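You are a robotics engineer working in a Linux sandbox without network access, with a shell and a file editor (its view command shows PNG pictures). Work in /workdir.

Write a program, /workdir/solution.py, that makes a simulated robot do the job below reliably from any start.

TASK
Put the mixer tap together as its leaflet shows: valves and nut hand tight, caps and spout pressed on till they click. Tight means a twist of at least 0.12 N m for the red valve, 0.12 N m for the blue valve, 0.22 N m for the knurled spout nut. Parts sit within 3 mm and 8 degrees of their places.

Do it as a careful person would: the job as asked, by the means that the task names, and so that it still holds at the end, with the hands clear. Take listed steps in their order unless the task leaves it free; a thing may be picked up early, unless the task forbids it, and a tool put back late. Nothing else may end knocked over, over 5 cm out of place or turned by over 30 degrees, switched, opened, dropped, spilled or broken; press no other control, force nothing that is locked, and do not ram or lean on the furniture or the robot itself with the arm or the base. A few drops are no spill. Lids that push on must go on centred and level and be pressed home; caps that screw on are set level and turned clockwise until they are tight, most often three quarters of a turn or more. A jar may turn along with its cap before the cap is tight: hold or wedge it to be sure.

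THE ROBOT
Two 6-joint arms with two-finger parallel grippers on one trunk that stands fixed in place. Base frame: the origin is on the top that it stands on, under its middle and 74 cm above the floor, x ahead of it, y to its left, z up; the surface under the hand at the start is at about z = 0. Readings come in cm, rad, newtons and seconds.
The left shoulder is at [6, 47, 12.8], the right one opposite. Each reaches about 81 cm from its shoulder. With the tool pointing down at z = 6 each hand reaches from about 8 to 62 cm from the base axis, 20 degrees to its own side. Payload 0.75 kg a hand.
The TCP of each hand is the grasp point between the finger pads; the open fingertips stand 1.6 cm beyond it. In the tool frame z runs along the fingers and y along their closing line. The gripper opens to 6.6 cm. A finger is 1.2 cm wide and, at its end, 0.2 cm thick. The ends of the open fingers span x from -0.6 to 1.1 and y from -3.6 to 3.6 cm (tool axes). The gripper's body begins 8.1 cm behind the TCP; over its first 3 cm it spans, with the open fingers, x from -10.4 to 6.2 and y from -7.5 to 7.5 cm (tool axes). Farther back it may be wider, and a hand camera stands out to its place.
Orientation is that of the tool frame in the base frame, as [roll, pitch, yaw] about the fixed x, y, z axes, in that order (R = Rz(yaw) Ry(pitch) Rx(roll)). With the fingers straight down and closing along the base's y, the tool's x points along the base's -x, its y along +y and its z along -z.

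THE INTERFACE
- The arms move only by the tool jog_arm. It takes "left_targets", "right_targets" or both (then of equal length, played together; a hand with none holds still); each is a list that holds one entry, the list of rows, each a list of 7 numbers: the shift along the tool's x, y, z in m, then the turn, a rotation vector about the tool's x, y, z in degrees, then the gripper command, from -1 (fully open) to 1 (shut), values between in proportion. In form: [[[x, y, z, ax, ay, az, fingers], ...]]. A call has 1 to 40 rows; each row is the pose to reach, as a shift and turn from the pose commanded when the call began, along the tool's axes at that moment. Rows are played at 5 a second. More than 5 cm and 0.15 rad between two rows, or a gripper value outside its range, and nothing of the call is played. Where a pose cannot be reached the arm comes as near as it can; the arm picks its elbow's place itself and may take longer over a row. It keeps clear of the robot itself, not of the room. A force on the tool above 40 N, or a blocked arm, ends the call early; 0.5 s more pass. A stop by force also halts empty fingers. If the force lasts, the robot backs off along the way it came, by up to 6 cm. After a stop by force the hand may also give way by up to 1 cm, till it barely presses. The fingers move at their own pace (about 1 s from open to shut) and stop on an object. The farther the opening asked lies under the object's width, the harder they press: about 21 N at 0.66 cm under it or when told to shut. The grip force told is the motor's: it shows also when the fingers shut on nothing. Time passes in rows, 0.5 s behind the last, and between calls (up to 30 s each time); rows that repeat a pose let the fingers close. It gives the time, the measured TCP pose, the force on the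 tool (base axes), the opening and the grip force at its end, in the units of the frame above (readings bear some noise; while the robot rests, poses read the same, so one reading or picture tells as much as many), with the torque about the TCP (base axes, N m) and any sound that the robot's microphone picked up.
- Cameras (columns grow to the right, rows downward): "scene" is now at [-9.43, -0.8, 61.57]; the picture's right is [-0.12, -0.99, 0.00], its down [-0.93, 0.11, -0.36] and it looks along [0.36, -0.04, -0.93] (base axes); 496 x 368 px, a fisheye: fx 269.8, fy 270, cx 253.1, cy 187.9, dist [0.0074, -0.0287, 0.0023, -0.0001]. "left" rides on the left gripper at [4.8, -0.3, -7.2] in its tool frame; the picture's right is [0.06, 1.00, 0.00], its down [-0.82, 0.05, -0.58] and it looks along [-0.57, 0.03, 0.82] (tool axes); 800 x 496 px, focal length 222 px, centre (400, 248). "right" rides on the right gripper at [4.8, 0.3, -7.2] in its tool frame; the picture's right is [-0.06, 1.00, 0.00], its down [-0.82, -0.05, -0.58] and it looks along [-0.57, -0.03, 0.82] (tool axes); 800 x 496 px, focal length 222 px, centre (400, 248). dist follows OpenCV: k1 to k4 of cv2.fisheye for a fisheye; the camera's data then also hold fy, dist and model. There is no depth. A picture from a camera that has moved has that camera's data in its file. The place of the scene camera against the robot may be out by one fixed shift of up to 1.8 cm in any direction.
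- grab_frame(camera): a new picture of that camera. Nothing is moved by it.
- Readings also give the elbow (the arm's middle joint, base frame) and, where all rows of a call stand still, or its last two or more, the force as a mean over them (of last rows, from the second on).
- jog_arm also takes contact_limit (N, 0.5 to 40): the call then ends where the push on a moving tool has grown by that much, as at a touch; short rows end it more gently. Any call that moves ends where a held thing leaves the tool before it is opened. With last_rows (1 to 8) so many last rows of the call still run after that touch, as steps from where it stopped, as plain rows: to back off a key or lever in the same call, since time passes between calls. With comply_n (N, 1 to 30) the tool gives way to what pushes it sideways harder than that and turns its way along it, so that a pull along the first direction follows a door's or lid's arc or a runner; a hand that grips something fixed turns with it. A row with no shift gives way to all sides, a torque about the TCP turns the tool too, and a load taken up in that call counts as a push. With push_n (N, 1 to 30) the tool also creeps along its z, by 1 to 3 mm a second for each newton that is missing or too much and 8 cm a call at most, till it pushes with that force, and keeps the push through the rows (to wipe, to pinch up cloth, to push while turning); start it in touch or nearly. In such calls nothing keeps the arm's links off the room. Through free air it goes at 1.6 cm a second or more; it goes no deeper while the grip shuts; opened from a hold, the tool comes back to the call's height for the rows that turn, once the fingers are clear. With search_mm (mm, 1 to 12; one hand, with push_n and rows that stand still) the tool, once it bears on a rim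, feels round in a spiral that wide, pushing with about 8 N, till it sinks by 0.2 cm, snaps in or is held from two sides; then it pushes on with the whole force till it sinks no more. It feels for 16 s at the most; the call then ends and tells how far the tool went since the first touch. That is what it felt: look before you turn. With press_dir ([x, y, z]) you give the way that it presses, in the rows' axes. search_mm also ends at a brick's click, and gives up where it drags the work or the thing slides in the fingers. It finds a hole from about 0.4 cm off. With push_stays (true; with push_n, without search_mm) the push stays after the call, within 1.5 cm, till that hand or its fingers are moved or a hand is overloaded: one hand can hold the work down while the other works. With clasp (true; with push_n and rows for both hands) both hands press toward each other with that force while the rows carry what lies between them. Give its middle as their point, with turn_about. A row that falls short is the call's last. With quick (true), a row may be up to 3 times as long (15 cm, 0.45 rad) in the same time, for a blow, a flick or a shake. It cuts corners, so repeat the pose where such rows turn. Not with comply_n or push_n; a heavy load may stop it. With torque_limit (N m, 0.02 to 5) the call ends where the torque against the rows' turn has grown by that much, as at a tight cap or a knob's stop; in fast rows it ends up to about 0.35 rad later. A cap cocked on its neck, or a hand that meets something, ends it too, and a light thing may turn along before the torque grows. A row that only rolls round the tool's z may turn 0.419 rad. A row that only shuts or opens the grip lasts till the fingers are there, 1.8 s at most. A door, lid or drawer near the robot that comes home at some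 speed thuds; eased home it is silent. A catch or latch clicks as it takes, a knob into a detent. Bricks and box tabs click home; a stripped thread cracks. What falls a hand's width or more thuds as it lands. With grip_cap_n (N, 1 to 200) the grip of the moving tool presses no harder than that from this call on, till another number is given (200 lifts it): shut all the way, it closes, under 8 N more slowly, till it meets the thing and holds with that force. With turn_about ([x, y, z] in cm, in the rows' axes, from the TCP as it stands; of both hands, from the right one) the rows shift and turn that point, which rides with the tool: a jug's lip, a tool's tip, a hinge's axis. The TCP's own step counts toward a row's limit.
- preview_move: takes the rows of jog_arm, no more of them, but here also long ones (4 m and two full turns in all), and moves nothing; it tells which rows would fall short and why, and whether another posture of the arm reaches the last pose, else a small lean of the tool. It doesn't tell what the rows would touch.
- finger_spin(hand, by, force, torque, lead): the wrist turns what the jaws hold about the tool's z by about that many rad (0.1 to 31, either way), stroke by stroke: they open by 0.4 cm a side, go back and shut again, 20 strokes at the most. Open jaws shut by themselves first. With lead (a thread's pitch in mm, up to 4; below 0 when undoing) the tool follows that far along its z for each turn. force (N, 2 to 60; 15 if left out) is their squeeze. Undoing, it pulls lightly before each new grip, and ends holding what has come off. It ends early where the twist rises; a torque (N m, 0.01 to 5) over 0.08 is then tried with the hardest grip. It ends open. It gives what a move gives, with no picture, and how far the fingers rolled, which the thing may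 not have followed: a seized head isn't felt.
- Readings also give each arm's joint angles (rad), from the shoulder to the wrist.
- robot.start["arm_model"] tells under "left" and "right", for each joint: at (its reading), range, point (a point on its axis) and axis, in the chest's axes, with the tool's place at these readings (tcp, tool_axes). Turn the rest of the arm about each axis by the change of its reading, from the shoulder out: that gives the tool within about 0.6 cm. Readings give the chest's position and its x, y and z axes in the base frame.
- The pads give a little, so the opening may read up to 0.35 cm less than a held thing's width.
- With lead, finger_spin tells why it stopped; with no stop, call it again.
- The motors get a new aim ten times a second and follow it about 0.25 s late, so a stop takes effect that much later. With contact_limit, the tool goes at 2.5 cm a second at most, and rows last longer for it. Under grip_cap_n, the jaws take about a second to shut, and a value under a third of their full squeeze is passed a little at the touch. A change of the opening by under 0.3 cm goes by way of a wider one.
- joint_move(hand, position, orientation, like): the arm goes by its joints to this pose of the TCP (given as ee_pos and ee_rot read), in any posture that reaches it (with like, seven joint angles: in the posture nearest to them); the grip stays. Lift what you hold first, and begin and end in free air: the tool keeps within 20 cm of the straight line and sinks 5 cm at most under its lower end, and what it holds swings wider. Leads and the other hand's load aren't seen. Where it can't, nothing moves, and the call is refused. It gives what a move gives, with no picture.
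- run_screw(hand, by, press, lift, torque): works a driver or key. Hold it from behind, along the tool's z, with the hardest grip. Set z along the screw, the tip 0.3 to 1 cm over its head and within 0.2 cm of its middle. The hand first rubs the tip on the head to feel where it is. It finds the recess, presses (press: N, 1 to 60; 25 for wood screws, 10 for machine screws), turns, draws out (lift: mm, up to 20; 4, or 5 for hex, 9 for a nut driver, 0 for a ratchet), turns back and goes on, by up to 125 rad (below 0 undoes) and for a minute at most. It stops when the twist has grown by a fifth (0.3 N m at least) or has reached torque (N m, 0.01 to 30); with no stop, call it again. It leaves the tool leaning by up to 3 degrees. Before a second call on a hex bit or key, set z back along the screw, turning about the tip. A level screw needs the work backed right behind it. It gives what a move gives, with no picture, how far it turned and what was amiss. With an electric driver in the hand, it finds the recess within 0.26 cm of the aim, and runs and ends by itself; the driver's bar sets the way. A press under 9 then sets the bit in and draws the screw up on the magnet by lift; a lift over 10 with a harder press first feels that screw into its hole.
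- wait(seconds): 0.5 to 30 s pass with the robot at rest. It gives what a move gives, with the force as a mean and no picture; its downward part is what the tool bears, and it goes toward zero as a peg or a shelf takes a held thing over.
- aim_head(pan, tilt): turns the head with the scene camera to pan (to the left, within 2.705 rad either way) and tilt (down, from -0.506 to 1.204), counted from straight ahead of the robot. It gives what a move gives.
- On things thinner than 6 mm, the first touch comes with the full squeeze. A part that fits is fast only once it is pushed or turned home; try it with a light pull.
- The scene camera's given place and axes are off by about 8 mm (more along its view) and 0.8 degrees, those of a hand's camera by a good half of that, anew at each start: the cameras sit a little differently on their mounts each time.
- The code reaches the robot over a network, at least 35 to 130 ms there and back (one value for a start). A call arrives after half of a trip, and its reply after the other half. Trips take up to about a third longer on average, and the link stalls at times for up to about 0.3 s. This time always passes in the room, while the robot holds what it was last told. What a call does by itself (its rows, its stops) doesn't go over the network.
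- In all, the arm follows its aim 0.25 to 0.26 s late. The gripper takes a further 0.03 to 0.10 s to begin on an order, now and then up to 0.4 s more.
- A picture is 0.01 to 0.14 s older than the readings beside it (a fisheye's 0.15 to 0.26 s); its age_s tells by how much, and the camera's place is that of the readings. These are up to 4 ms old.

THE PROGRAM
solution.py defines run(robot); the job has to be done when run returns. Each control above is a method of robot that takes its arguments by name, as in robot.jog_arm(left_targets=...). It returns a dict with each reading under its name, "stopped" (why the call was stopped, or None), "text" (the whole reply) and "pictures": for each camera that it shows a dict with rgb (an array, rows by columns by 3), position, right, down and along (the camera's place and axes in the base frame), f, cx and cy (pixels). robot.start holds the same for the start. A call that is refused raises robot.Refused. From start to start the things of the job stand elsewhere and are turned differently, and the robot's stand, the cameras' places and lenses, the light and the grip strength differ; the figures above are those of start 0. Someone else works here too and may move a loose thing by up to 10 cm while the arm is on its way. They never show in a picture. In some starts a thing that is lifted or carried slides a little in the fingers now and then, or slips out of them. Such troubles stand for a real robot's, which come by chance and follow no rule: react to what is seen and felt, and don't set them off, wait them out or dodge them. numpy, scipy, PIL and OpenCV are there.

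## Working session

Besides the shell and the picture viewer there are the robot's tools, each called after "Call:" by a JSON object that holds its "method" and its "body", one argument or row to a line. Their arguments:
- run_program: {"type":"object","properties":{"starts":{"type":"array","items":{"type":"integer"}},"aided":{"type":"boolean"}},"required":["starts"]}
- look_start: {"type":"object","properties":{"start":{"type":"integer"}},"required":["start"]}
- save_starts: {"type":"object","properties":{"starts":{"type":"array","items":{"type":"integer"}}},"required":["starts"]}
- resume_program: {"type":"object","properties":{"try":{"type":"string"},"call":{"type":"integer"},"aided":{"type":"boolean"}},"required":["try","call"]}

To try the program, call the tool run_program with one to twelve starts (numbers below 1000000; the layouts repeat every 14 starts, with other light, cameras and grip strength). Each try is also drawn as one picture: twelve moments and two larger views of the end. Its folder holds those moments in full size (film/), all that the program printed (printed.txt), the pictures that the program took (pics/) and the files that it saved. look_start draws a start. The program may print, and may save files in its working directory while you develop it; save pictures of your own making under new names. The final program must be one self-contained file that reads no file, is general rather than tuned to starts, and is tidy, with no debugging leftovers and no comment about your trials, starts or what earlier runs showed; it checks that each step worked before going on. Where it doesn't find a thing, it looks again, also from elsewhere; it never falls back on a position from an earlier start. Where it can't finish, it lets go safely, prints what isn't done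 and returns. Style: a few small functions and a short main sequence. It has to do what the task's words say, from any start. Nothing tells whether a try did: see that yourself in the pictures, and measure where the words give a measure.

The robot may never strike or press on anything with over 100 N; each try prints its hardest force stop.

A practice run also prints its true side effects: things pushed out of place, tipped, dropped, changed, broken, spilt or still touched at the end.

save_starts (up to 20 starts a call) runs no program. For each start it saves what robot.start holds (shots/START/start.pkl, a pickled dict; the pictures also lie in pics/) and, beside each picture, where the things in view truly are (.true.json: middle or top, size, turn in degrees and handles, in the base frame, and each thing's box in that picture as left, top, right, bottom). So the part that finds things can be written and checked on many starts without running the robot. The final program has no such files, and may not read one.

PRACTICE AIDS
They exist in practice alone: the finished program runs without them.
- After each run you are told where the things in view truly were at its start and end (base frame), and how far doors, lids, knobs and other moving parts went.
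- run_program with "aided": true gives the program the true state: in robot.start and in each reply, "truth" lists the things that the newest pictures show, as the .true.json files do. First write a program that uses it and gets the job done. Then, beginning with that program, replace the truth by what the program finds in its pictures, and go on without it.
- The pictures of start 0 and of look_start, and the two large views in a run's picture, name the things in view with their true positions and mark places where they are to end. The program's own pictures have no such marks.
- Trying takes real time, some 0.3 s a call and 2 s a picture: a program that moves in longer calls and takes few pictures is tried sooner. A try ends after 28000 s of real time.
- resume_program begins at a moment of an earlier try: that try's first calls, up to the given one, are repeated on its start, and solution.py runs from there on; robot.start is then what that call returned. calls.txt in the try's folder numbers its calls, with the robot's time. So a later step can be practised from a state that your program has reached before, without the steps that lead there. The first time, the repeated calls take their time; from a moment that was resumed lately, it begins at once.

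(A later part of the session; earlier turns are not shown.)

View /workdir/tmp/a.png

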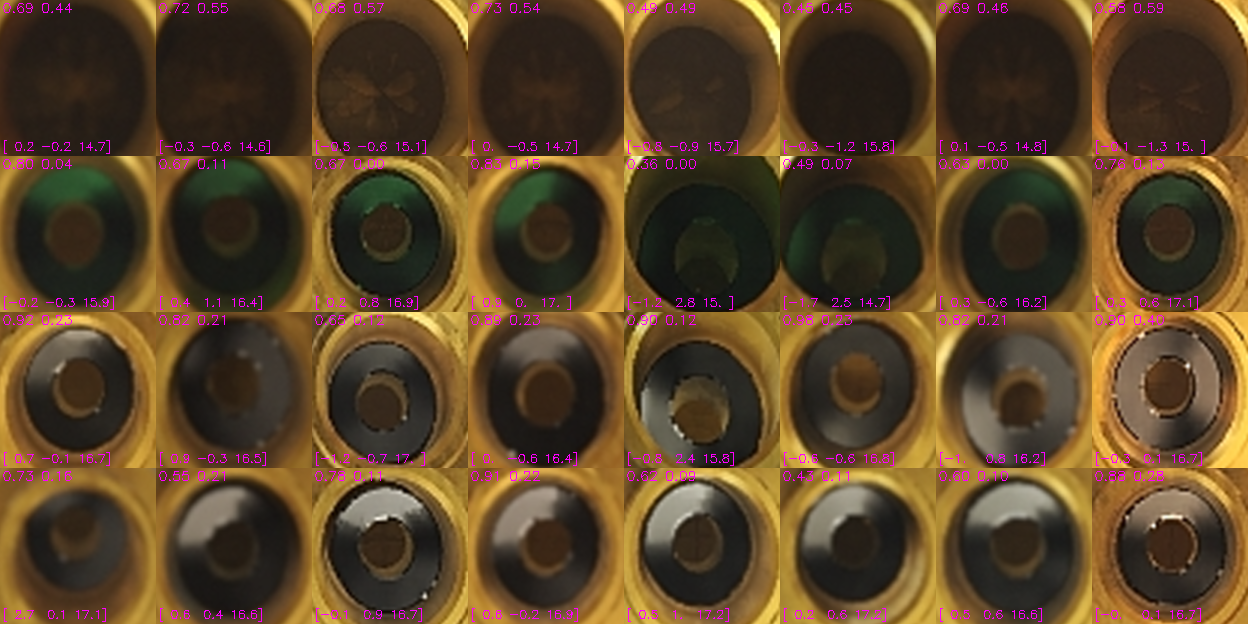

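```bash
cd /workdir; ls; wc -l src/*.py; cat build.sh; cat solution.py
```

```text
build.sh
data
dev
pics
runs
shots
solution.py
src
start0
tmp
   71 src/10_geometry.py
  254 src/20_vision.py
  140 src/30_models.py
  194 src/40_arm.py
   83 src/50_calibration.py
  145 src/55_finding.py
  149 src/60_planning.py
  142 src/65_bench.py
  106 src/70_handling.py
  204 src/80_assembly.py
   56 src/90_main.py
 1544 total
#!/bin/bash
cd /workdir && cat src/*.py > dev/core.py && python -c "import sys; sys.path.insert(0,'dev'); import core" && wc -l dev/core.py
python dev/lint.py dev/core.py
import sys; sys.path.insert(0,'/workdir/dev')
from wrap import run
```

```bash
cd /workdir; cat src/10_geometry.py src/20_vision.py src/30_models.py
```

```text
"""Puts the mixer tap together as its leaflet shows. Lengths are in cm, angles in rad."""
import collections
import copy
import itertools

import cv2
import numpy as np
from numpy.linalg import inv, norm
from scipy import ndimage
from scipy.optimize import least_squares
from scipy.spatial import ConvexHull
from scipy.spatial.transform import Rotation


class Trouble(Exception):
    """A step that did not work."""


# ---------------------------------------------------------------- geometry

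def frame(place=(0, 0, 0), turn=(0, 0, 0)):
    """The pose of a place and a rotation vector. Like the helpers below, it also takes stacks."""
    place, turn = np.broadcast_arrays(np.asarray(place, float), np.asarray(turn, float))
    pose = np.zeros(place.shape[:-1] + (4, 4))
    pose[..., :3, :3] = Rotation.from_rotvec(turn.reshape(-1, 3).copy()).as_matrix().reshape(place.shape + (3,))
    pose[..., :3, 3] = place
    pose[..., 3, 3] = 1
    return pose


def about(axis, angle):
    return frame(turn=np.multiply.outer(angle, np.eye(3)["xyz".index(axis)]))


def up(height):
    return frame((0, 0, height))


def twist(vector):
    return frame(vector[..., :3], vector[..., 3:6])


def untwist(pose):
    turn = Rotation.from_matrix(pose[..., :3, :3]).as_rotvec()
    return np.concatenate([pose[..., :3, 3], turn], -1)


def apply(pose, points):
    return np.asarray(points, float) @ np.swapaxes(pose[..., :3, :3], -1, -2) + pose[..., None, :3, 3]


def unit(vector):
    return vector / (norm(vector, axis=-1, keepdims=True) + 1e-12)


def heading(pose):
    return np.arctan2(pose[..., 1, 0], pose[..., 0, 0])


def wrap(angle, period=2 * np.pi):
    return (angle + period / 2) % period - period / 2


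def lattice(*axes):
    return np.array(list(itertools.product(*axes)), float)


def pointing(place, yaw=0.0, lean=0.0):
    """A tool pose with the fingers down; a lean turns them towards the heading `yaw`."""
    return frame(place) @ about("z", yaw) @ about("y", np.pi - lean)


# ---------------------------------------------------------------- pictures and edge models

class Picture:
    """A picture, its lens, the camera's pose, and the mask of what the fingers leave free."""

    def __init__(self, data):
        self.image = cv2.GaussianBlur(data["rgb"], (0, 0), 0.6)
        self.focal = np.array([data["f"], data.get("fy", data["f"])])
        self.centre = np.array([data["cx"], data["cy"]]) - 0.5
        self.fisheye = [*data["dist"][::-1], 1] if "dist" in data else None
        self.pose = np.eye(4)
        self.pose[:3] = np.column_stack([data[key] for key in ("right", "down", "along", "position")])
        self.pose = twist(untwist(self.pose))
        self.free = np.pad(np.ones(np.array(self.image.shape[:2]) - 6, "u1"), 3)

    def lens(self, points):
        if self.fisheye is None:
            return points[..., :2] / np.maximum(points[..., 2:], 0.01) * self.focal + self.centre
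        radius = norm(points[..., :2], axis=-1, keepdims=True) + 1e-9
        angle = np.arctan2(radius, points[..., 2:])
        bent = np.where(angle < 1.3, angle * np.polyval(self.fisheye, angle ** 2), 9)
        return points[..., :2] / radius * bent * self.focal + self.centre

    def project(self, points):
        return self.lens((points - self.pose[:3, 3]) @ self.pose[:3, :3])

    def rays(self, pixels):
        flat = (pixels - self.centre) / self.focal
        if self.fisheye is not None:
            angle = radius = norm(flat, axis=-1, keepdims=True) + 1e-9
            for _ in range(5):
                angle = radius / np.polyval(self.fisheye, angle ** 2)
            flat = flat / radius * np.tan(np.minimum(angle, 1.5))
        return unit(np.concatenate([flat, np.ones_like(flat[..., :1])], -1)) @ self.pose[:3, :3].T

    def hide(self, solids, pose, margin=4):
        for solid in solids:
            outline = cv2.convexHull(np.clip(self.project(apply(pose, solid.points)), -3e3, 3e3).round().astype("i4"))
            cv2.fillConvexPoly(self.free, outline, 0)
            cv2.polylines(self.free, [outline], True, 0, 2 * margin)


def sample(image, pixels):
    """The image's values at pixel positions of any shape; zero outside."""
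    flat = np.clip(pixels, -9, 9999).astype("f4").reshape(-1, 2)
    padded = np.pad(flat, ((0, -len(flat) % 512), (0, 0))).reshape(-1, 512, 2)
    values = cv2.remap(image, padded, None, cv2.INTER_LINEAR)
    return values.reshape(-1, *image.shape[2:])[:len(flat)].reshape(pixels.shape[:-1] + image.shape[2:])


COLOURS = dict(wood=(190, 140, 80), brass=(190, 150, 50), red=(190, 40, 35), blue=(45, 85, 175),
               green=(50, 150, 60), white=(215, 215, 210), table=(150, 155, 158),
               black=None, bore=None, chrome=None, rim=None)
MATERIALS = list(COLOURS)


def contrast(inner, outer):
    """The change of colour across an edge between two materials; NaN where it may be any."""
    pair = {inner, outer}
    if inner == outer:
        return np.zeros(3)
    if pair & {"black", "bore"}:
        return np.full(3, -1 / 3 if inner in ("black", "bore") else 1 / 3)
    if pair & {"chrome", "rim"} or pair in ({"wood", "brass"}, {"white", "table"}):
        return np.full(3, np.nan)
    first, second = np.array(COLOURS[inner], float), np.array(COLOURS[outer], float)
    change, mean = first / first.sum() - second / second.sum(), unit(first + second)
    return 1.2 * unit(change - mean * (change @ mean))


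CONTRASTS = np.array([[contrast(inner, outer) for outer in MATERIALS] for inner in MATERIALS])


class Solid:
    """A convex piece of one material."""

    def __init__(self, material, points):
        self.material = MATERIALS.index(material)
        self.points = np.asarray(points, float)
        planes = ConvexHull(self.points).equations
        self.planes = planes[np.unique(planes.round(5), axis=0, return_index=True)[1]]
        self.middle = self.points.mean(0)
        self.radius = norm(self.points - self.middle, axis=1).max()

    def moved(self, pose):
        solid = copy.copy(self)
        solid.points, solid.planes, solid.middle = apply(pose, self.points), self.planes @ inv(pose), apply(pose, [self.middle])[0]
        return solid


def circle(radius, z=0.0, sides=32, y=0.0):
    angles = np.arange(sides) * 2 * np.pi / sides
    return np.column_stack([radius * np.cos(angles), y + radius * np.sin(angles), np.full(sides, z)])


def lathe(material, *profile, **options):
    return Solid(material, np.vstack([circle(radius, z, **options) for radius, z in profile]))


def cylinder(material, radius, bottom, top, **options):
    return lathe(material, (radius, bottom), (radius, top), **options)


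def disc(material, radius, z, **options):
    return cylinder(material, radius, z, z + 0.01, **options)


def box(material, xs, ys, zs):
    return Solid(material, lattice(xs, ys, zs))


def first_hits(solids, eye, rays):
    """For each ray the index of the first solid that it meets, or -1."""
    depth, which = np.full(len(rays), np.inf), np.full(len(rays), -1)
    for index, solid in enumerate(solids):
        offset = solid.middle - eye
        near = np.flatnonzero(offset @ offset - (rays @ offset) ** 2 < solid.radius ** 2)
        slope = rays[near] @ solid.planes[:, :3].T + 1e-12
        reach = -(solid.planes[:, :3] @ eye + solid.planes[:, 3]) / slope
        enter, leave = np.where(slope < 0, reach, 0).max(1), np.where(slope > 0, reach, np.inf).min(1)
        hit = (enter < leave) & (enter < depth[near])
        depth[near[hit]], which[near[hit]] = enter[hit], index
    return which


def silhouette(solid, eye, step):
    """Points on the solid's outline as seen from the eye, `step` rad apart, and their tangents."""
    offsets = solid.points - eye
    ahead = -solid.planes[np.argmax(solid.planes[:, :3] @ eye + solid.planes[:, 3]), :3]
    across = unit(np.cross(ahead, (0.3, 0.5, 0.81)))
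    flat = offsets @ np.column_stack([across, np.cross(ahead, across)]) / np.maximum(offsets @ ahead, 1e-3)[:, None]
    corners = solid.points[cv2.convexHull(flat.astype("f4"), returnPoints=False)[:, 0]]
    sides = np.roll(corners, -1, 0) - corners
    along = np.r_[0, np.cumsum(norm(np.cross(sides, unit(corners - eye)), axis=1) / norm(corners + sides / 2 - eye, axis=1))]
    share, side = np.modf(np.interp(np.arange(step / 2, along[-1], step), along, np.arange(len(along))))
    side = side.astype(int)
    return corners[side] + sides[side] * share[:, None], unit(sides[side])


def visible_edges(picture, solids, pose, gap, others=(), ground="table"):
    """Points on the model's edges that the picture shows, their normals in it and their contrasts."""
    eye = (inv(pose) @ picture.pose)[:3, 3]
    outlines = [silhouette(solid, eye, gap / picture.focal[0]) for solid in solids]
    owner = np.repeat(np.arange(len(solids)), [len(points) for points, _ in outlines])
    points, tangents = map(np.vstack, zip(*outlines))
    pixels = picture.project(apply(pose, points))
    normals = unit(picture.project(apply(pose, points + 0.01 * tangents)) - pixels)[:, ::-1] * (1, -1)
    rays = picture.rays(np.vstack([pixels - 0.5 * normals, pixels + 1.2 * normals])) @ pose[:3, :3]
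    inner, outer = first_hits([*solids, *others], eye, rays).reshape(2, -1)
    materials = np.array([solid.material for solid in (*solids, *others)] + [MATERIALS.index(ground)])
    contrasts = CONTRASTS[materials[inner], materials[outer]]
    seen = (inner == owner) & (contrasts != 0).any(1) & (sample(picture.free, pixels) > 0)
    return points[seen], normals[seen], contrasts[seen]


def edge_strength(picture, pixels, normals, contrasts, reach):
    """How clear an edge there is at each pixel step along each normal."""
    line = pixels[:, None] + np.arange(-reach - 1, reach + 2)[:, None] * normals[:, None]
    aside = normals[:, None, ::-1] * (1, -1)
    colours = sample(picture.image, np.stack([line - aside, line, line + aside])).mean(0)
    change = (colours[:, :-2] - colours[:, 2:]) / (colours[:, 1:-1].mean(2, keepdims=True) / 2 + 60)
    signed = np.einsum("nkc,nc->nk", change, contrasts)
    strength = np.where(np.isnan(signed), norm(change, axis=2) / 2, np.maximum(signed, 0))
    return strength * sample(picture.free, line[:, 1:-1])


def nearest_edges(picture, pixels, normals, contrasts, reach):
    """The distance along each normal to the likeliest edge in the picture, and its weight."""
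    strength = edge_strength(picture, pixels, normals, contrasts, reach + 1)
    before, here, after = strength[:, :-2], strength[:, 1:-1], strength[:, 2:]
    steps = np.arange(-reach, reach + 1)
    weights = np.where((here > before) & (here >= after) & (here > 0.03), here / (here + 0.15), 0)
    best = np.arange(len(pixels)), (weights * np.exp(-(steps / reach) ** 2)).argmax(1)
    fraction = 0.5 * (before - after)[best] / ((before - 2 * here + after)[best] - 1e-9)
    return steps[best[1]] + np.clip(fraction, -0.5, 0.5), weights[best]


class Fit:
    """A model's pose, refined until its edges lie on those of the pictures.

    `spread` tells how far off the guess may be, as shifts along and turns about the pivot's axes.
    """

    def __init__(self, pictures, solids, guess, spread, reaches=(8, 5, 3, 2, 2), gap=3.0, pivot=None, **scene):
        pivot = guess if pivot is None else pivot
        prior, change, local = np.diag(1 / np.maximum(spread, 1e-5) ** 2), np.zeros(6), inv(pivot) @ guess
        self.pose, self.quality, self.count, self.information = guess, 0.0, 0, np.zeros((6, 6))
        for reach in reaches:
            nearby = pivot @ twist(change + np.vstack([np.zeros(6), 1e-4 * np.eye(6)])) @ local
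            rows = np.vstack([self.compare(picture, solids, nearby, reach, gap, scene) for picture in pictures])
            if len(rows) < 8:
                self.quality = 0.0
                return
            slopes, distances, weights = rows[:, :6], rows[:, 6], rows[:, 7]
            step = np.zeros(6)
            for share in (1.0, 0.6, 0.4, 0.3):
                misses = (distances - slopes @ step) / max(share * reach, 0.7)
                trust = weights / (1 + misses ** 2) ** 2 / (2 + 0.04 * reach ** 2)
                self.information = slopes.T @ (slopes * trust[:, None])
                step = np.linalg.solve(self.information + prior, slopes.T @ (trust * distances) - prior @ change)
            change = change + step
            self.pose, self.count = pivot @ twist(change) @ local, len(rows)
            self.quality = np.mean(weights * np.exp(-0.5 * (distances - slopes @ step) ** 2))

    @staticmethod
    def compare(picture, solids, nearby, reach, gap, scene):
        points, normals, contrasts = visible_edges(picture, solids, nearby[0], gap, **scene)
        if not len(points):
            return np.zeros((0, 8))
        pixels = picture.project(apply(nearby, points))
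        slopes = ((pixels[1:] - pixels[0]) * normals).sum(2).T / 1e-4
        return np.column_stack([slopes, *nearest_edges(picture, pixels[0], normals, contrasts, reach)])


def scan(picture, solids, guess, shifts, span=1.5, **scene):
    """For each shift of the guess, how well the model's edges lie on the picture's, and what share of them is in view."""
    size = max(norm(solid.middle[:2]) + solid.radius for solid in solids) * picture.focal[0] / norm((guess - picture.pose)[:3, 3])
    points, normals, contrasts = visible_edges(picture, solids, guess, max(size / 5, 2), **scene)
    if len(points) < 6:
        return np.zeros((2, len(shifts)))
    pixels = picture.project(apply(guess, points) + shifts[:, None])
    steps = span * np.array([-normals, normals, normals[:, ::-1] * (1, -1), normals[:, ::-1] * (-1, 1)])
    inner, outer, ahead, behind = sample(picture.image, pixels + steps[:, None]).astype("f4")
    scale = (inner + outer).sum(2) / 12 + 60
    signed = np.einsum("snc,nc->sn", inner - outer, contrasts.astype("f4"))
    strength = np.where(np.isnan(signed), (norm(inner - outer, axis=2) - norm(ahead - behind, axis=2)) / 2, signed).clip(0) / scale
    free = sample(picture.free, pixels)
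    return (free * strength / (strength + 0.15)).sum(1) / (free.sum(1) + 3), free.mean(1)


def colour_masks(picture):
    logs = np.log(picture.image.astype("f4") + 12)
    red_green, green_blue = logs[..., 0] - logs[..., 1], logs[..., 1] - logs[..., 2]
    red = (red_green > 0.75) & (green_blue < 0.4)
    blue = (red_green + green_blue < -0.6) & (green_blue < -0.25)
    wood = (red_green + green_blue > 0.4) & (red_green > 0) & ~red
    dark = picture.image.max(2) < 90
    return dict(red=red, blue=blue, wood=wood, table=~(red | blue | wood), dark=dark, light=~dark)


def colour_search(picture, probes, guess, spread, pivot, seed=0):
    """The pose near the guess that puts most of the probe points on their colours."""
    masks, random, best = colour_masks(picture), np.random.default_rng(seed), np.zeros(6)
    for blur, share in ((10, 1), (6, 0.5), (4, 0.25), (2, 0.12), (1.5, 0.06)):
        changes = np.vstack([best, best + random.normal(size=(1500, 6)) * spread * share])
        poses = pivot @ twist(changes) @ inv(pivot) @ guess
        scores = -0.3 * ((changes / np.maximum(spread, 1e-9)) ** 2).sum(1)
        for colour, points, weight in probes:
            mask = cv2.GaussianBlur(((masks[colour] - 0.3) * picture.free).astype("f4"), (0, 0), blur)
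            scores += weight * sample(mask, picture.project(apply(poses, points))).sum(1)
        best = changes[scores.argmax()]
    return pivot @ twist(best) @ inv(pivot) @ guess


# ---------------------------------------------------------------- the shapes of things

PORT_SPACING, BOARD_TOP, BAR_TOP, SHOULDER, LIP = 9.0, 2.52, 3.45, 6.0, 6.4
LEFT, MIDDLE, RIGHT = PORT_SPACING, 0.0, -PORT_SPACING
PLATE_TOP, STEM_TOP = 3.8, 11.7
TIP_MIDDLE, TIP_END, PAD = 0.33, 1.6, np.array([0.27, 0, 1.1])


def tube(material, radius, bend, angles, pose):
    """A tube bent round the y axis of the pose."""
    sections = apply(pose @ about("y", angles) @ frame((-bend, 0, 0)), circle(radius, sides=12))
    return [Solid(material, np.vstack(pair)) for pair in zip(sections, sections[1:])]


def port(y):
    return [cylinder("brass", 1.69, BAR_TOP, SHOULDER, y=y), disc("rim", 1.69, SHOULDER, y=y),
            cylinder("brass", 1.18, SHOULDER, LIP, y=y), disc("bore", 0.95, LIP, y=y)]


def valve(colour):
    return [cylinder(colour, 0.83, 0, 0.35), cylinder("brass", 0.85, 0.35, 1.48), cylinder("brass", 1.52, 1.48, 1.8),
            cylinder(colour, 1.35, 1.8, 3.14, sides=6), lathe("brass", (0.37, 3.14), (0.37, 6.44), (0.25, 6.6), sides=16)]


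def bush(colour):
    return [cylinder(colour, 0.85, 0, 1.4), disc("bore", 0.4, 1.4), disc("bore", 0.4, -0.01)]


def cap(colour):
    return [lathe(colour, (1.03, 0), (1.03, 1.0), (0.25, 1.25)), disc("bore", 0.5, -0.01)]


def spokes():
    pieces = cylinder("chrome", 0.38, 1, 2.16, sides=12), cylinder("chrome", 0.5, 2.16, 2.9, sides=12)
    return [piece.moved(up(1.08) @ about("z", quarter * np.pi / 2) @ about("y", np.pi / 2))
            for quarter in range(4) for piece in pieces]


def fingers(width, length=3.1):
    """The two fingers in the tool's frame, from their tips back to that length."""
    tip = np.array([(0.49, 0, 0), (-0.49, 0, 0), (0.49, 0.15, 0), (-0.49, 0.15, 0)])
    slopes = np.array([(0.81, 0.34, -3.1), (-1.17, 0.34, -3.1), (0.6, 1.41, -3.1), (-1.17, 1.41, -3.1)]) / 3.1
    points = np.vstack([tip, tip + slopes * length]) + (TIP_MIDDLE, width / 2, TIP_END)
    return [Solid("black", points * (1, side, 1)) for side in (-1, 1)]


def knuckles(width):
    points = lattice((-2, 2.5), (1.6, 3.5), (-3.5, -5.5)) + (0, width / 2, 0)
    return [Solid("black", points * (1, side, 1)) for side in (-1, 1)]


def hand_balls(width):
    """Balls (x, y, z, radius) that fill the hand, in the tool's frame."""
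    rise = np.array([0.15, 0.6, 1.2, 2, 3, 4.4, 6.2])
    radius = 0.1 + 0.24 * rise
    rows = [np.column_stack([x, side * (width / 2 + radius), TIP_END - rise, radius])
            for side in (-1, 1) for x in (radius - 0.16 - 0.38 * rise, 0.82 + 0.19 * rise - radius)]
    rail = [(0, y, -10, 2.2) for y in (-5.6, -3, 3, 5.6)]
    housing = [(x, 0, -11, 3) for x in (-7.8, -4, 0, 3.4)]
    return np.vstack([*rows, *rail, *housing, (-9, 0, -9.5, 1.4), (4.8, 0, -8.2, 1.6), (0, 0, -15.5, 4.5), (0, 0, -20, 4.5)])


ALL_ROUND = np.radians(np.arange(0, 360, 15))


class Kind:
    """A sort of part, with its foot at the origin.

    It is held `grip` above its foot, where it is `width` wide, from one of the `headings`. On the tap it passes
    over its place with its foot above `clear`, meets it at `entry`, is in it below `inside` and ends at `seat`.
    A `keyed` part has to end in line with the jig. After a fall it may lie at one of the `tilts`, in degrees.
    A fit of its edges is believed from the quality `sure` on.
    """

    def __init__(self, name, solids, grip=0, width=0, entry=0, inside=0, seat=0, clear=0,
                 headings=ALL_ROUND, keyed=False, tilts=(), sure=0.33):
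        self.name, self.solids, self.grip, self.width, self.sure = name, solids, grip, width, sure
        self.entry, self.inside, self.seat, self.clear = entry, inside, seat, max(clear, entry)
        self.headings, self.keyed, self.round, self.tilts = np.array(headings), keyed, headings is ALL_ROUND, tilts
        self.points = np.vstack([solid.points for solid in solids])
        self.radius, self.height = norm(self.points[:, :2], axis=1).max(), self.points[:, 2].max()
        ends = zip(self.points.min(0), self.points.max(0))
        self.balls = lattice(*(np.linspace(low, high, int((high - low) / 2.5) + 2) for low, high in ends), [0.3])
        self.opening, self.waist = width + (1.8 if self.height > 1 else 1.25), min(grip, self.height / 2)
        self.colour = dict(brass="wood", white="chrome").get(MATERIALS[solids[0].material], MATERIALS[solids[0].material])

    def resting(self, tilt):
        """Its pose where it rests on the origin at that tilt."""
        turn = about("x", np.radians(tilt))
        points = apply(turn, self.points)
        return frame(-np.r_[(points.min(0) + points.max(0))[:2] / 2, points[:, 2].min()]) @ turn


JIG = [box("wood", (-4.99, 4.82), (-14.35, 14.35), (0.08, BOARD_TOP)),
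       box("red", (-4.6, -3.34), (6.6, 11.38), (BOARD_TOP, BOARD_TOP + 0.02)),
       box("blue", (-4.6, -3.34), (-11.38, -6.6), (BOARD_TOP, BOARD_TOP + 0.02)),
       box("brass", (-1.79, 1.79), (-11.42, 11.42), (BOARD_TOP, BAR_TOP)),
       *port(LEFT), *port(MIDDLE), *port(RIGHT)]
RACK = Kind("ring rack", [box("wood", (-2.2, 2.2), (-9, 9), (0, 0.35)), box("wood", (-0.6, 0.6), (-9, 9), (0, 1.5))], 1)
STAND = Kind("spout stand", [box("wood", (-19.35, 3.25), (-2.4, 2.4), (0, 2.9)), box("wood", (3.25, 11.5), (-2.4, 2.4), (0, 0.3)),
                             box("wood", (8.7, 10.7), (-1, 1), (0, 10.2)),
                             *[disc("bore", 1, 2.9).moved(frame((x, 0, 0))) for x in (-9.45, -16.45)]], 2)
LEAFLET = Kind("leaflet", [Solid("white", [(x, y, z) for x, z in ((0, 0), (13.4, 26.5), (19.3, 0)) for y in (-21, 21)])])

PLATE = Kind("cover plate", [box("chrome", (-2.6, 2.6), (-12.25, 12.25), (0, 1.29)),
                             box("rim", (-2.6, 2.6), (-12.25, 12.25), (1.29, 1.3)),
                             *[disc("chrome", 1.8, 1.3, y=y) for y in (LEFT, MIDDLE, RIGHT)]],
             0.85, 5.2, 4.9, 2.95, BOARD_TOP, clear=LIP, headings=(-np.pi / 2, np.pi / 2), keyed=True, sure=0.25)
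SEAT = Kind("valve seat", bush("white"), 1.35, 1.7, LIP, 6.28, 3.6, tilts=[90], sure=0.36)
LIMITER = Kind("flow limiter", bush("green"), 1.35, 1.7, LIP, 6.28, 3.6, tilts=[90])
RING = Kind("seal ring", tube("black", 0.2, 1.52, np.linspace(0, 2 * np.pi, 17), up(0.2) @ about("x", np.pi / 2)),
            0.5, 3.4, LIP, 6.22, 6.05)
RED_VALVE, BLUE_VALVE = (Kind(f"{colour} valve", valve(colour), 2.65, 2.4, LIP, 5.95, 5.1,
                              headings=np.arange(6) * np.pi / 3, tilts=[104]) for colour in ("red", "blue"))
NUT = Kind("spout nut", [lathe("brass", (2.08, 0), (2.18, 0.15), (2.18, 2.87)), lathe("rim", (2.18, 2.87), (1.73, 3.2)),
                         disc("bore", 0.94, 3.2), disc("rim", 1.8, -0.01)], 1.5, 4.4, LIP, 5.1, 4.15, tilts=[90, 180])
SHROUD = Kind("valve shroud", [lathe("chrome", (2.24, 0), (1.98, 4.74)), lathe("rim", (1.98, 4.74), (1.4, 5)),
                               disc("chrome", 0.47, 5), disc("rim", 1.95, -0.01)],
              4.2, 4.0, 6.85, 4.3, PLATE_TOP, clear=STEM_TOP, tilts=[91, 180], sure=0.27)
HANDLE = Kind("cross handle", [cylinder("chrome", 1.09, 0, 1.99), disc("rim", 1.09, 1.99), disc("chrome", 0.5, 2), *spokes()],
              1.0, 2.5, STEM_TOP, 9.15, 8.8, headings=(np.arange(4) + 0.5) * np.pi / 2, keyed=True, sure=0.24)
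RED_CAP, BLUE_CAP = (Kind(f"{colour} index cap", cap(colour), 0.7, 2.15, 11.65, 11.47, 10.9, tilts=[180])
                     for colour in ("red", "blue"))
SPOUT = Kind("spout", [cylinder("chrome", 0.85, 0, 2.3), cylinder("rim", 1.35, 2.3, 2.6), cylinder("chrome", 0.94, 2.6, 11.2),
                       *tube("chrome", 0.94, 4.85, np.linspace(0, np.pi, 9), frame((4.85, 0, 11.2))),
                       cylinder("chrome", 0.94, 9.6, 11.2).moved(frame((9.7, 0, 0)))],
             11.0, 1.9, 7.4, 5.9, 5.1, headings=[0], keyed=True, tilts=[-90, 90], sure=0.23)


class Part:
    def __init__(self, kind, pose):
        self.kind, self.fitted, self.turned = kind, False, 0.0
        self.put(pose)

    def put(self, pose):
        self.pose, self.solids = pose, [solid.moved(pose) for solid in self.kind.solids]
        self.upright = pose[2, 2] > 0.97
        self.hulls = [Solid("black", np.vstack([solid.points, solid.points * (1, 1, 0) - (0, 0, 1)])) for solid in self.solids]
```

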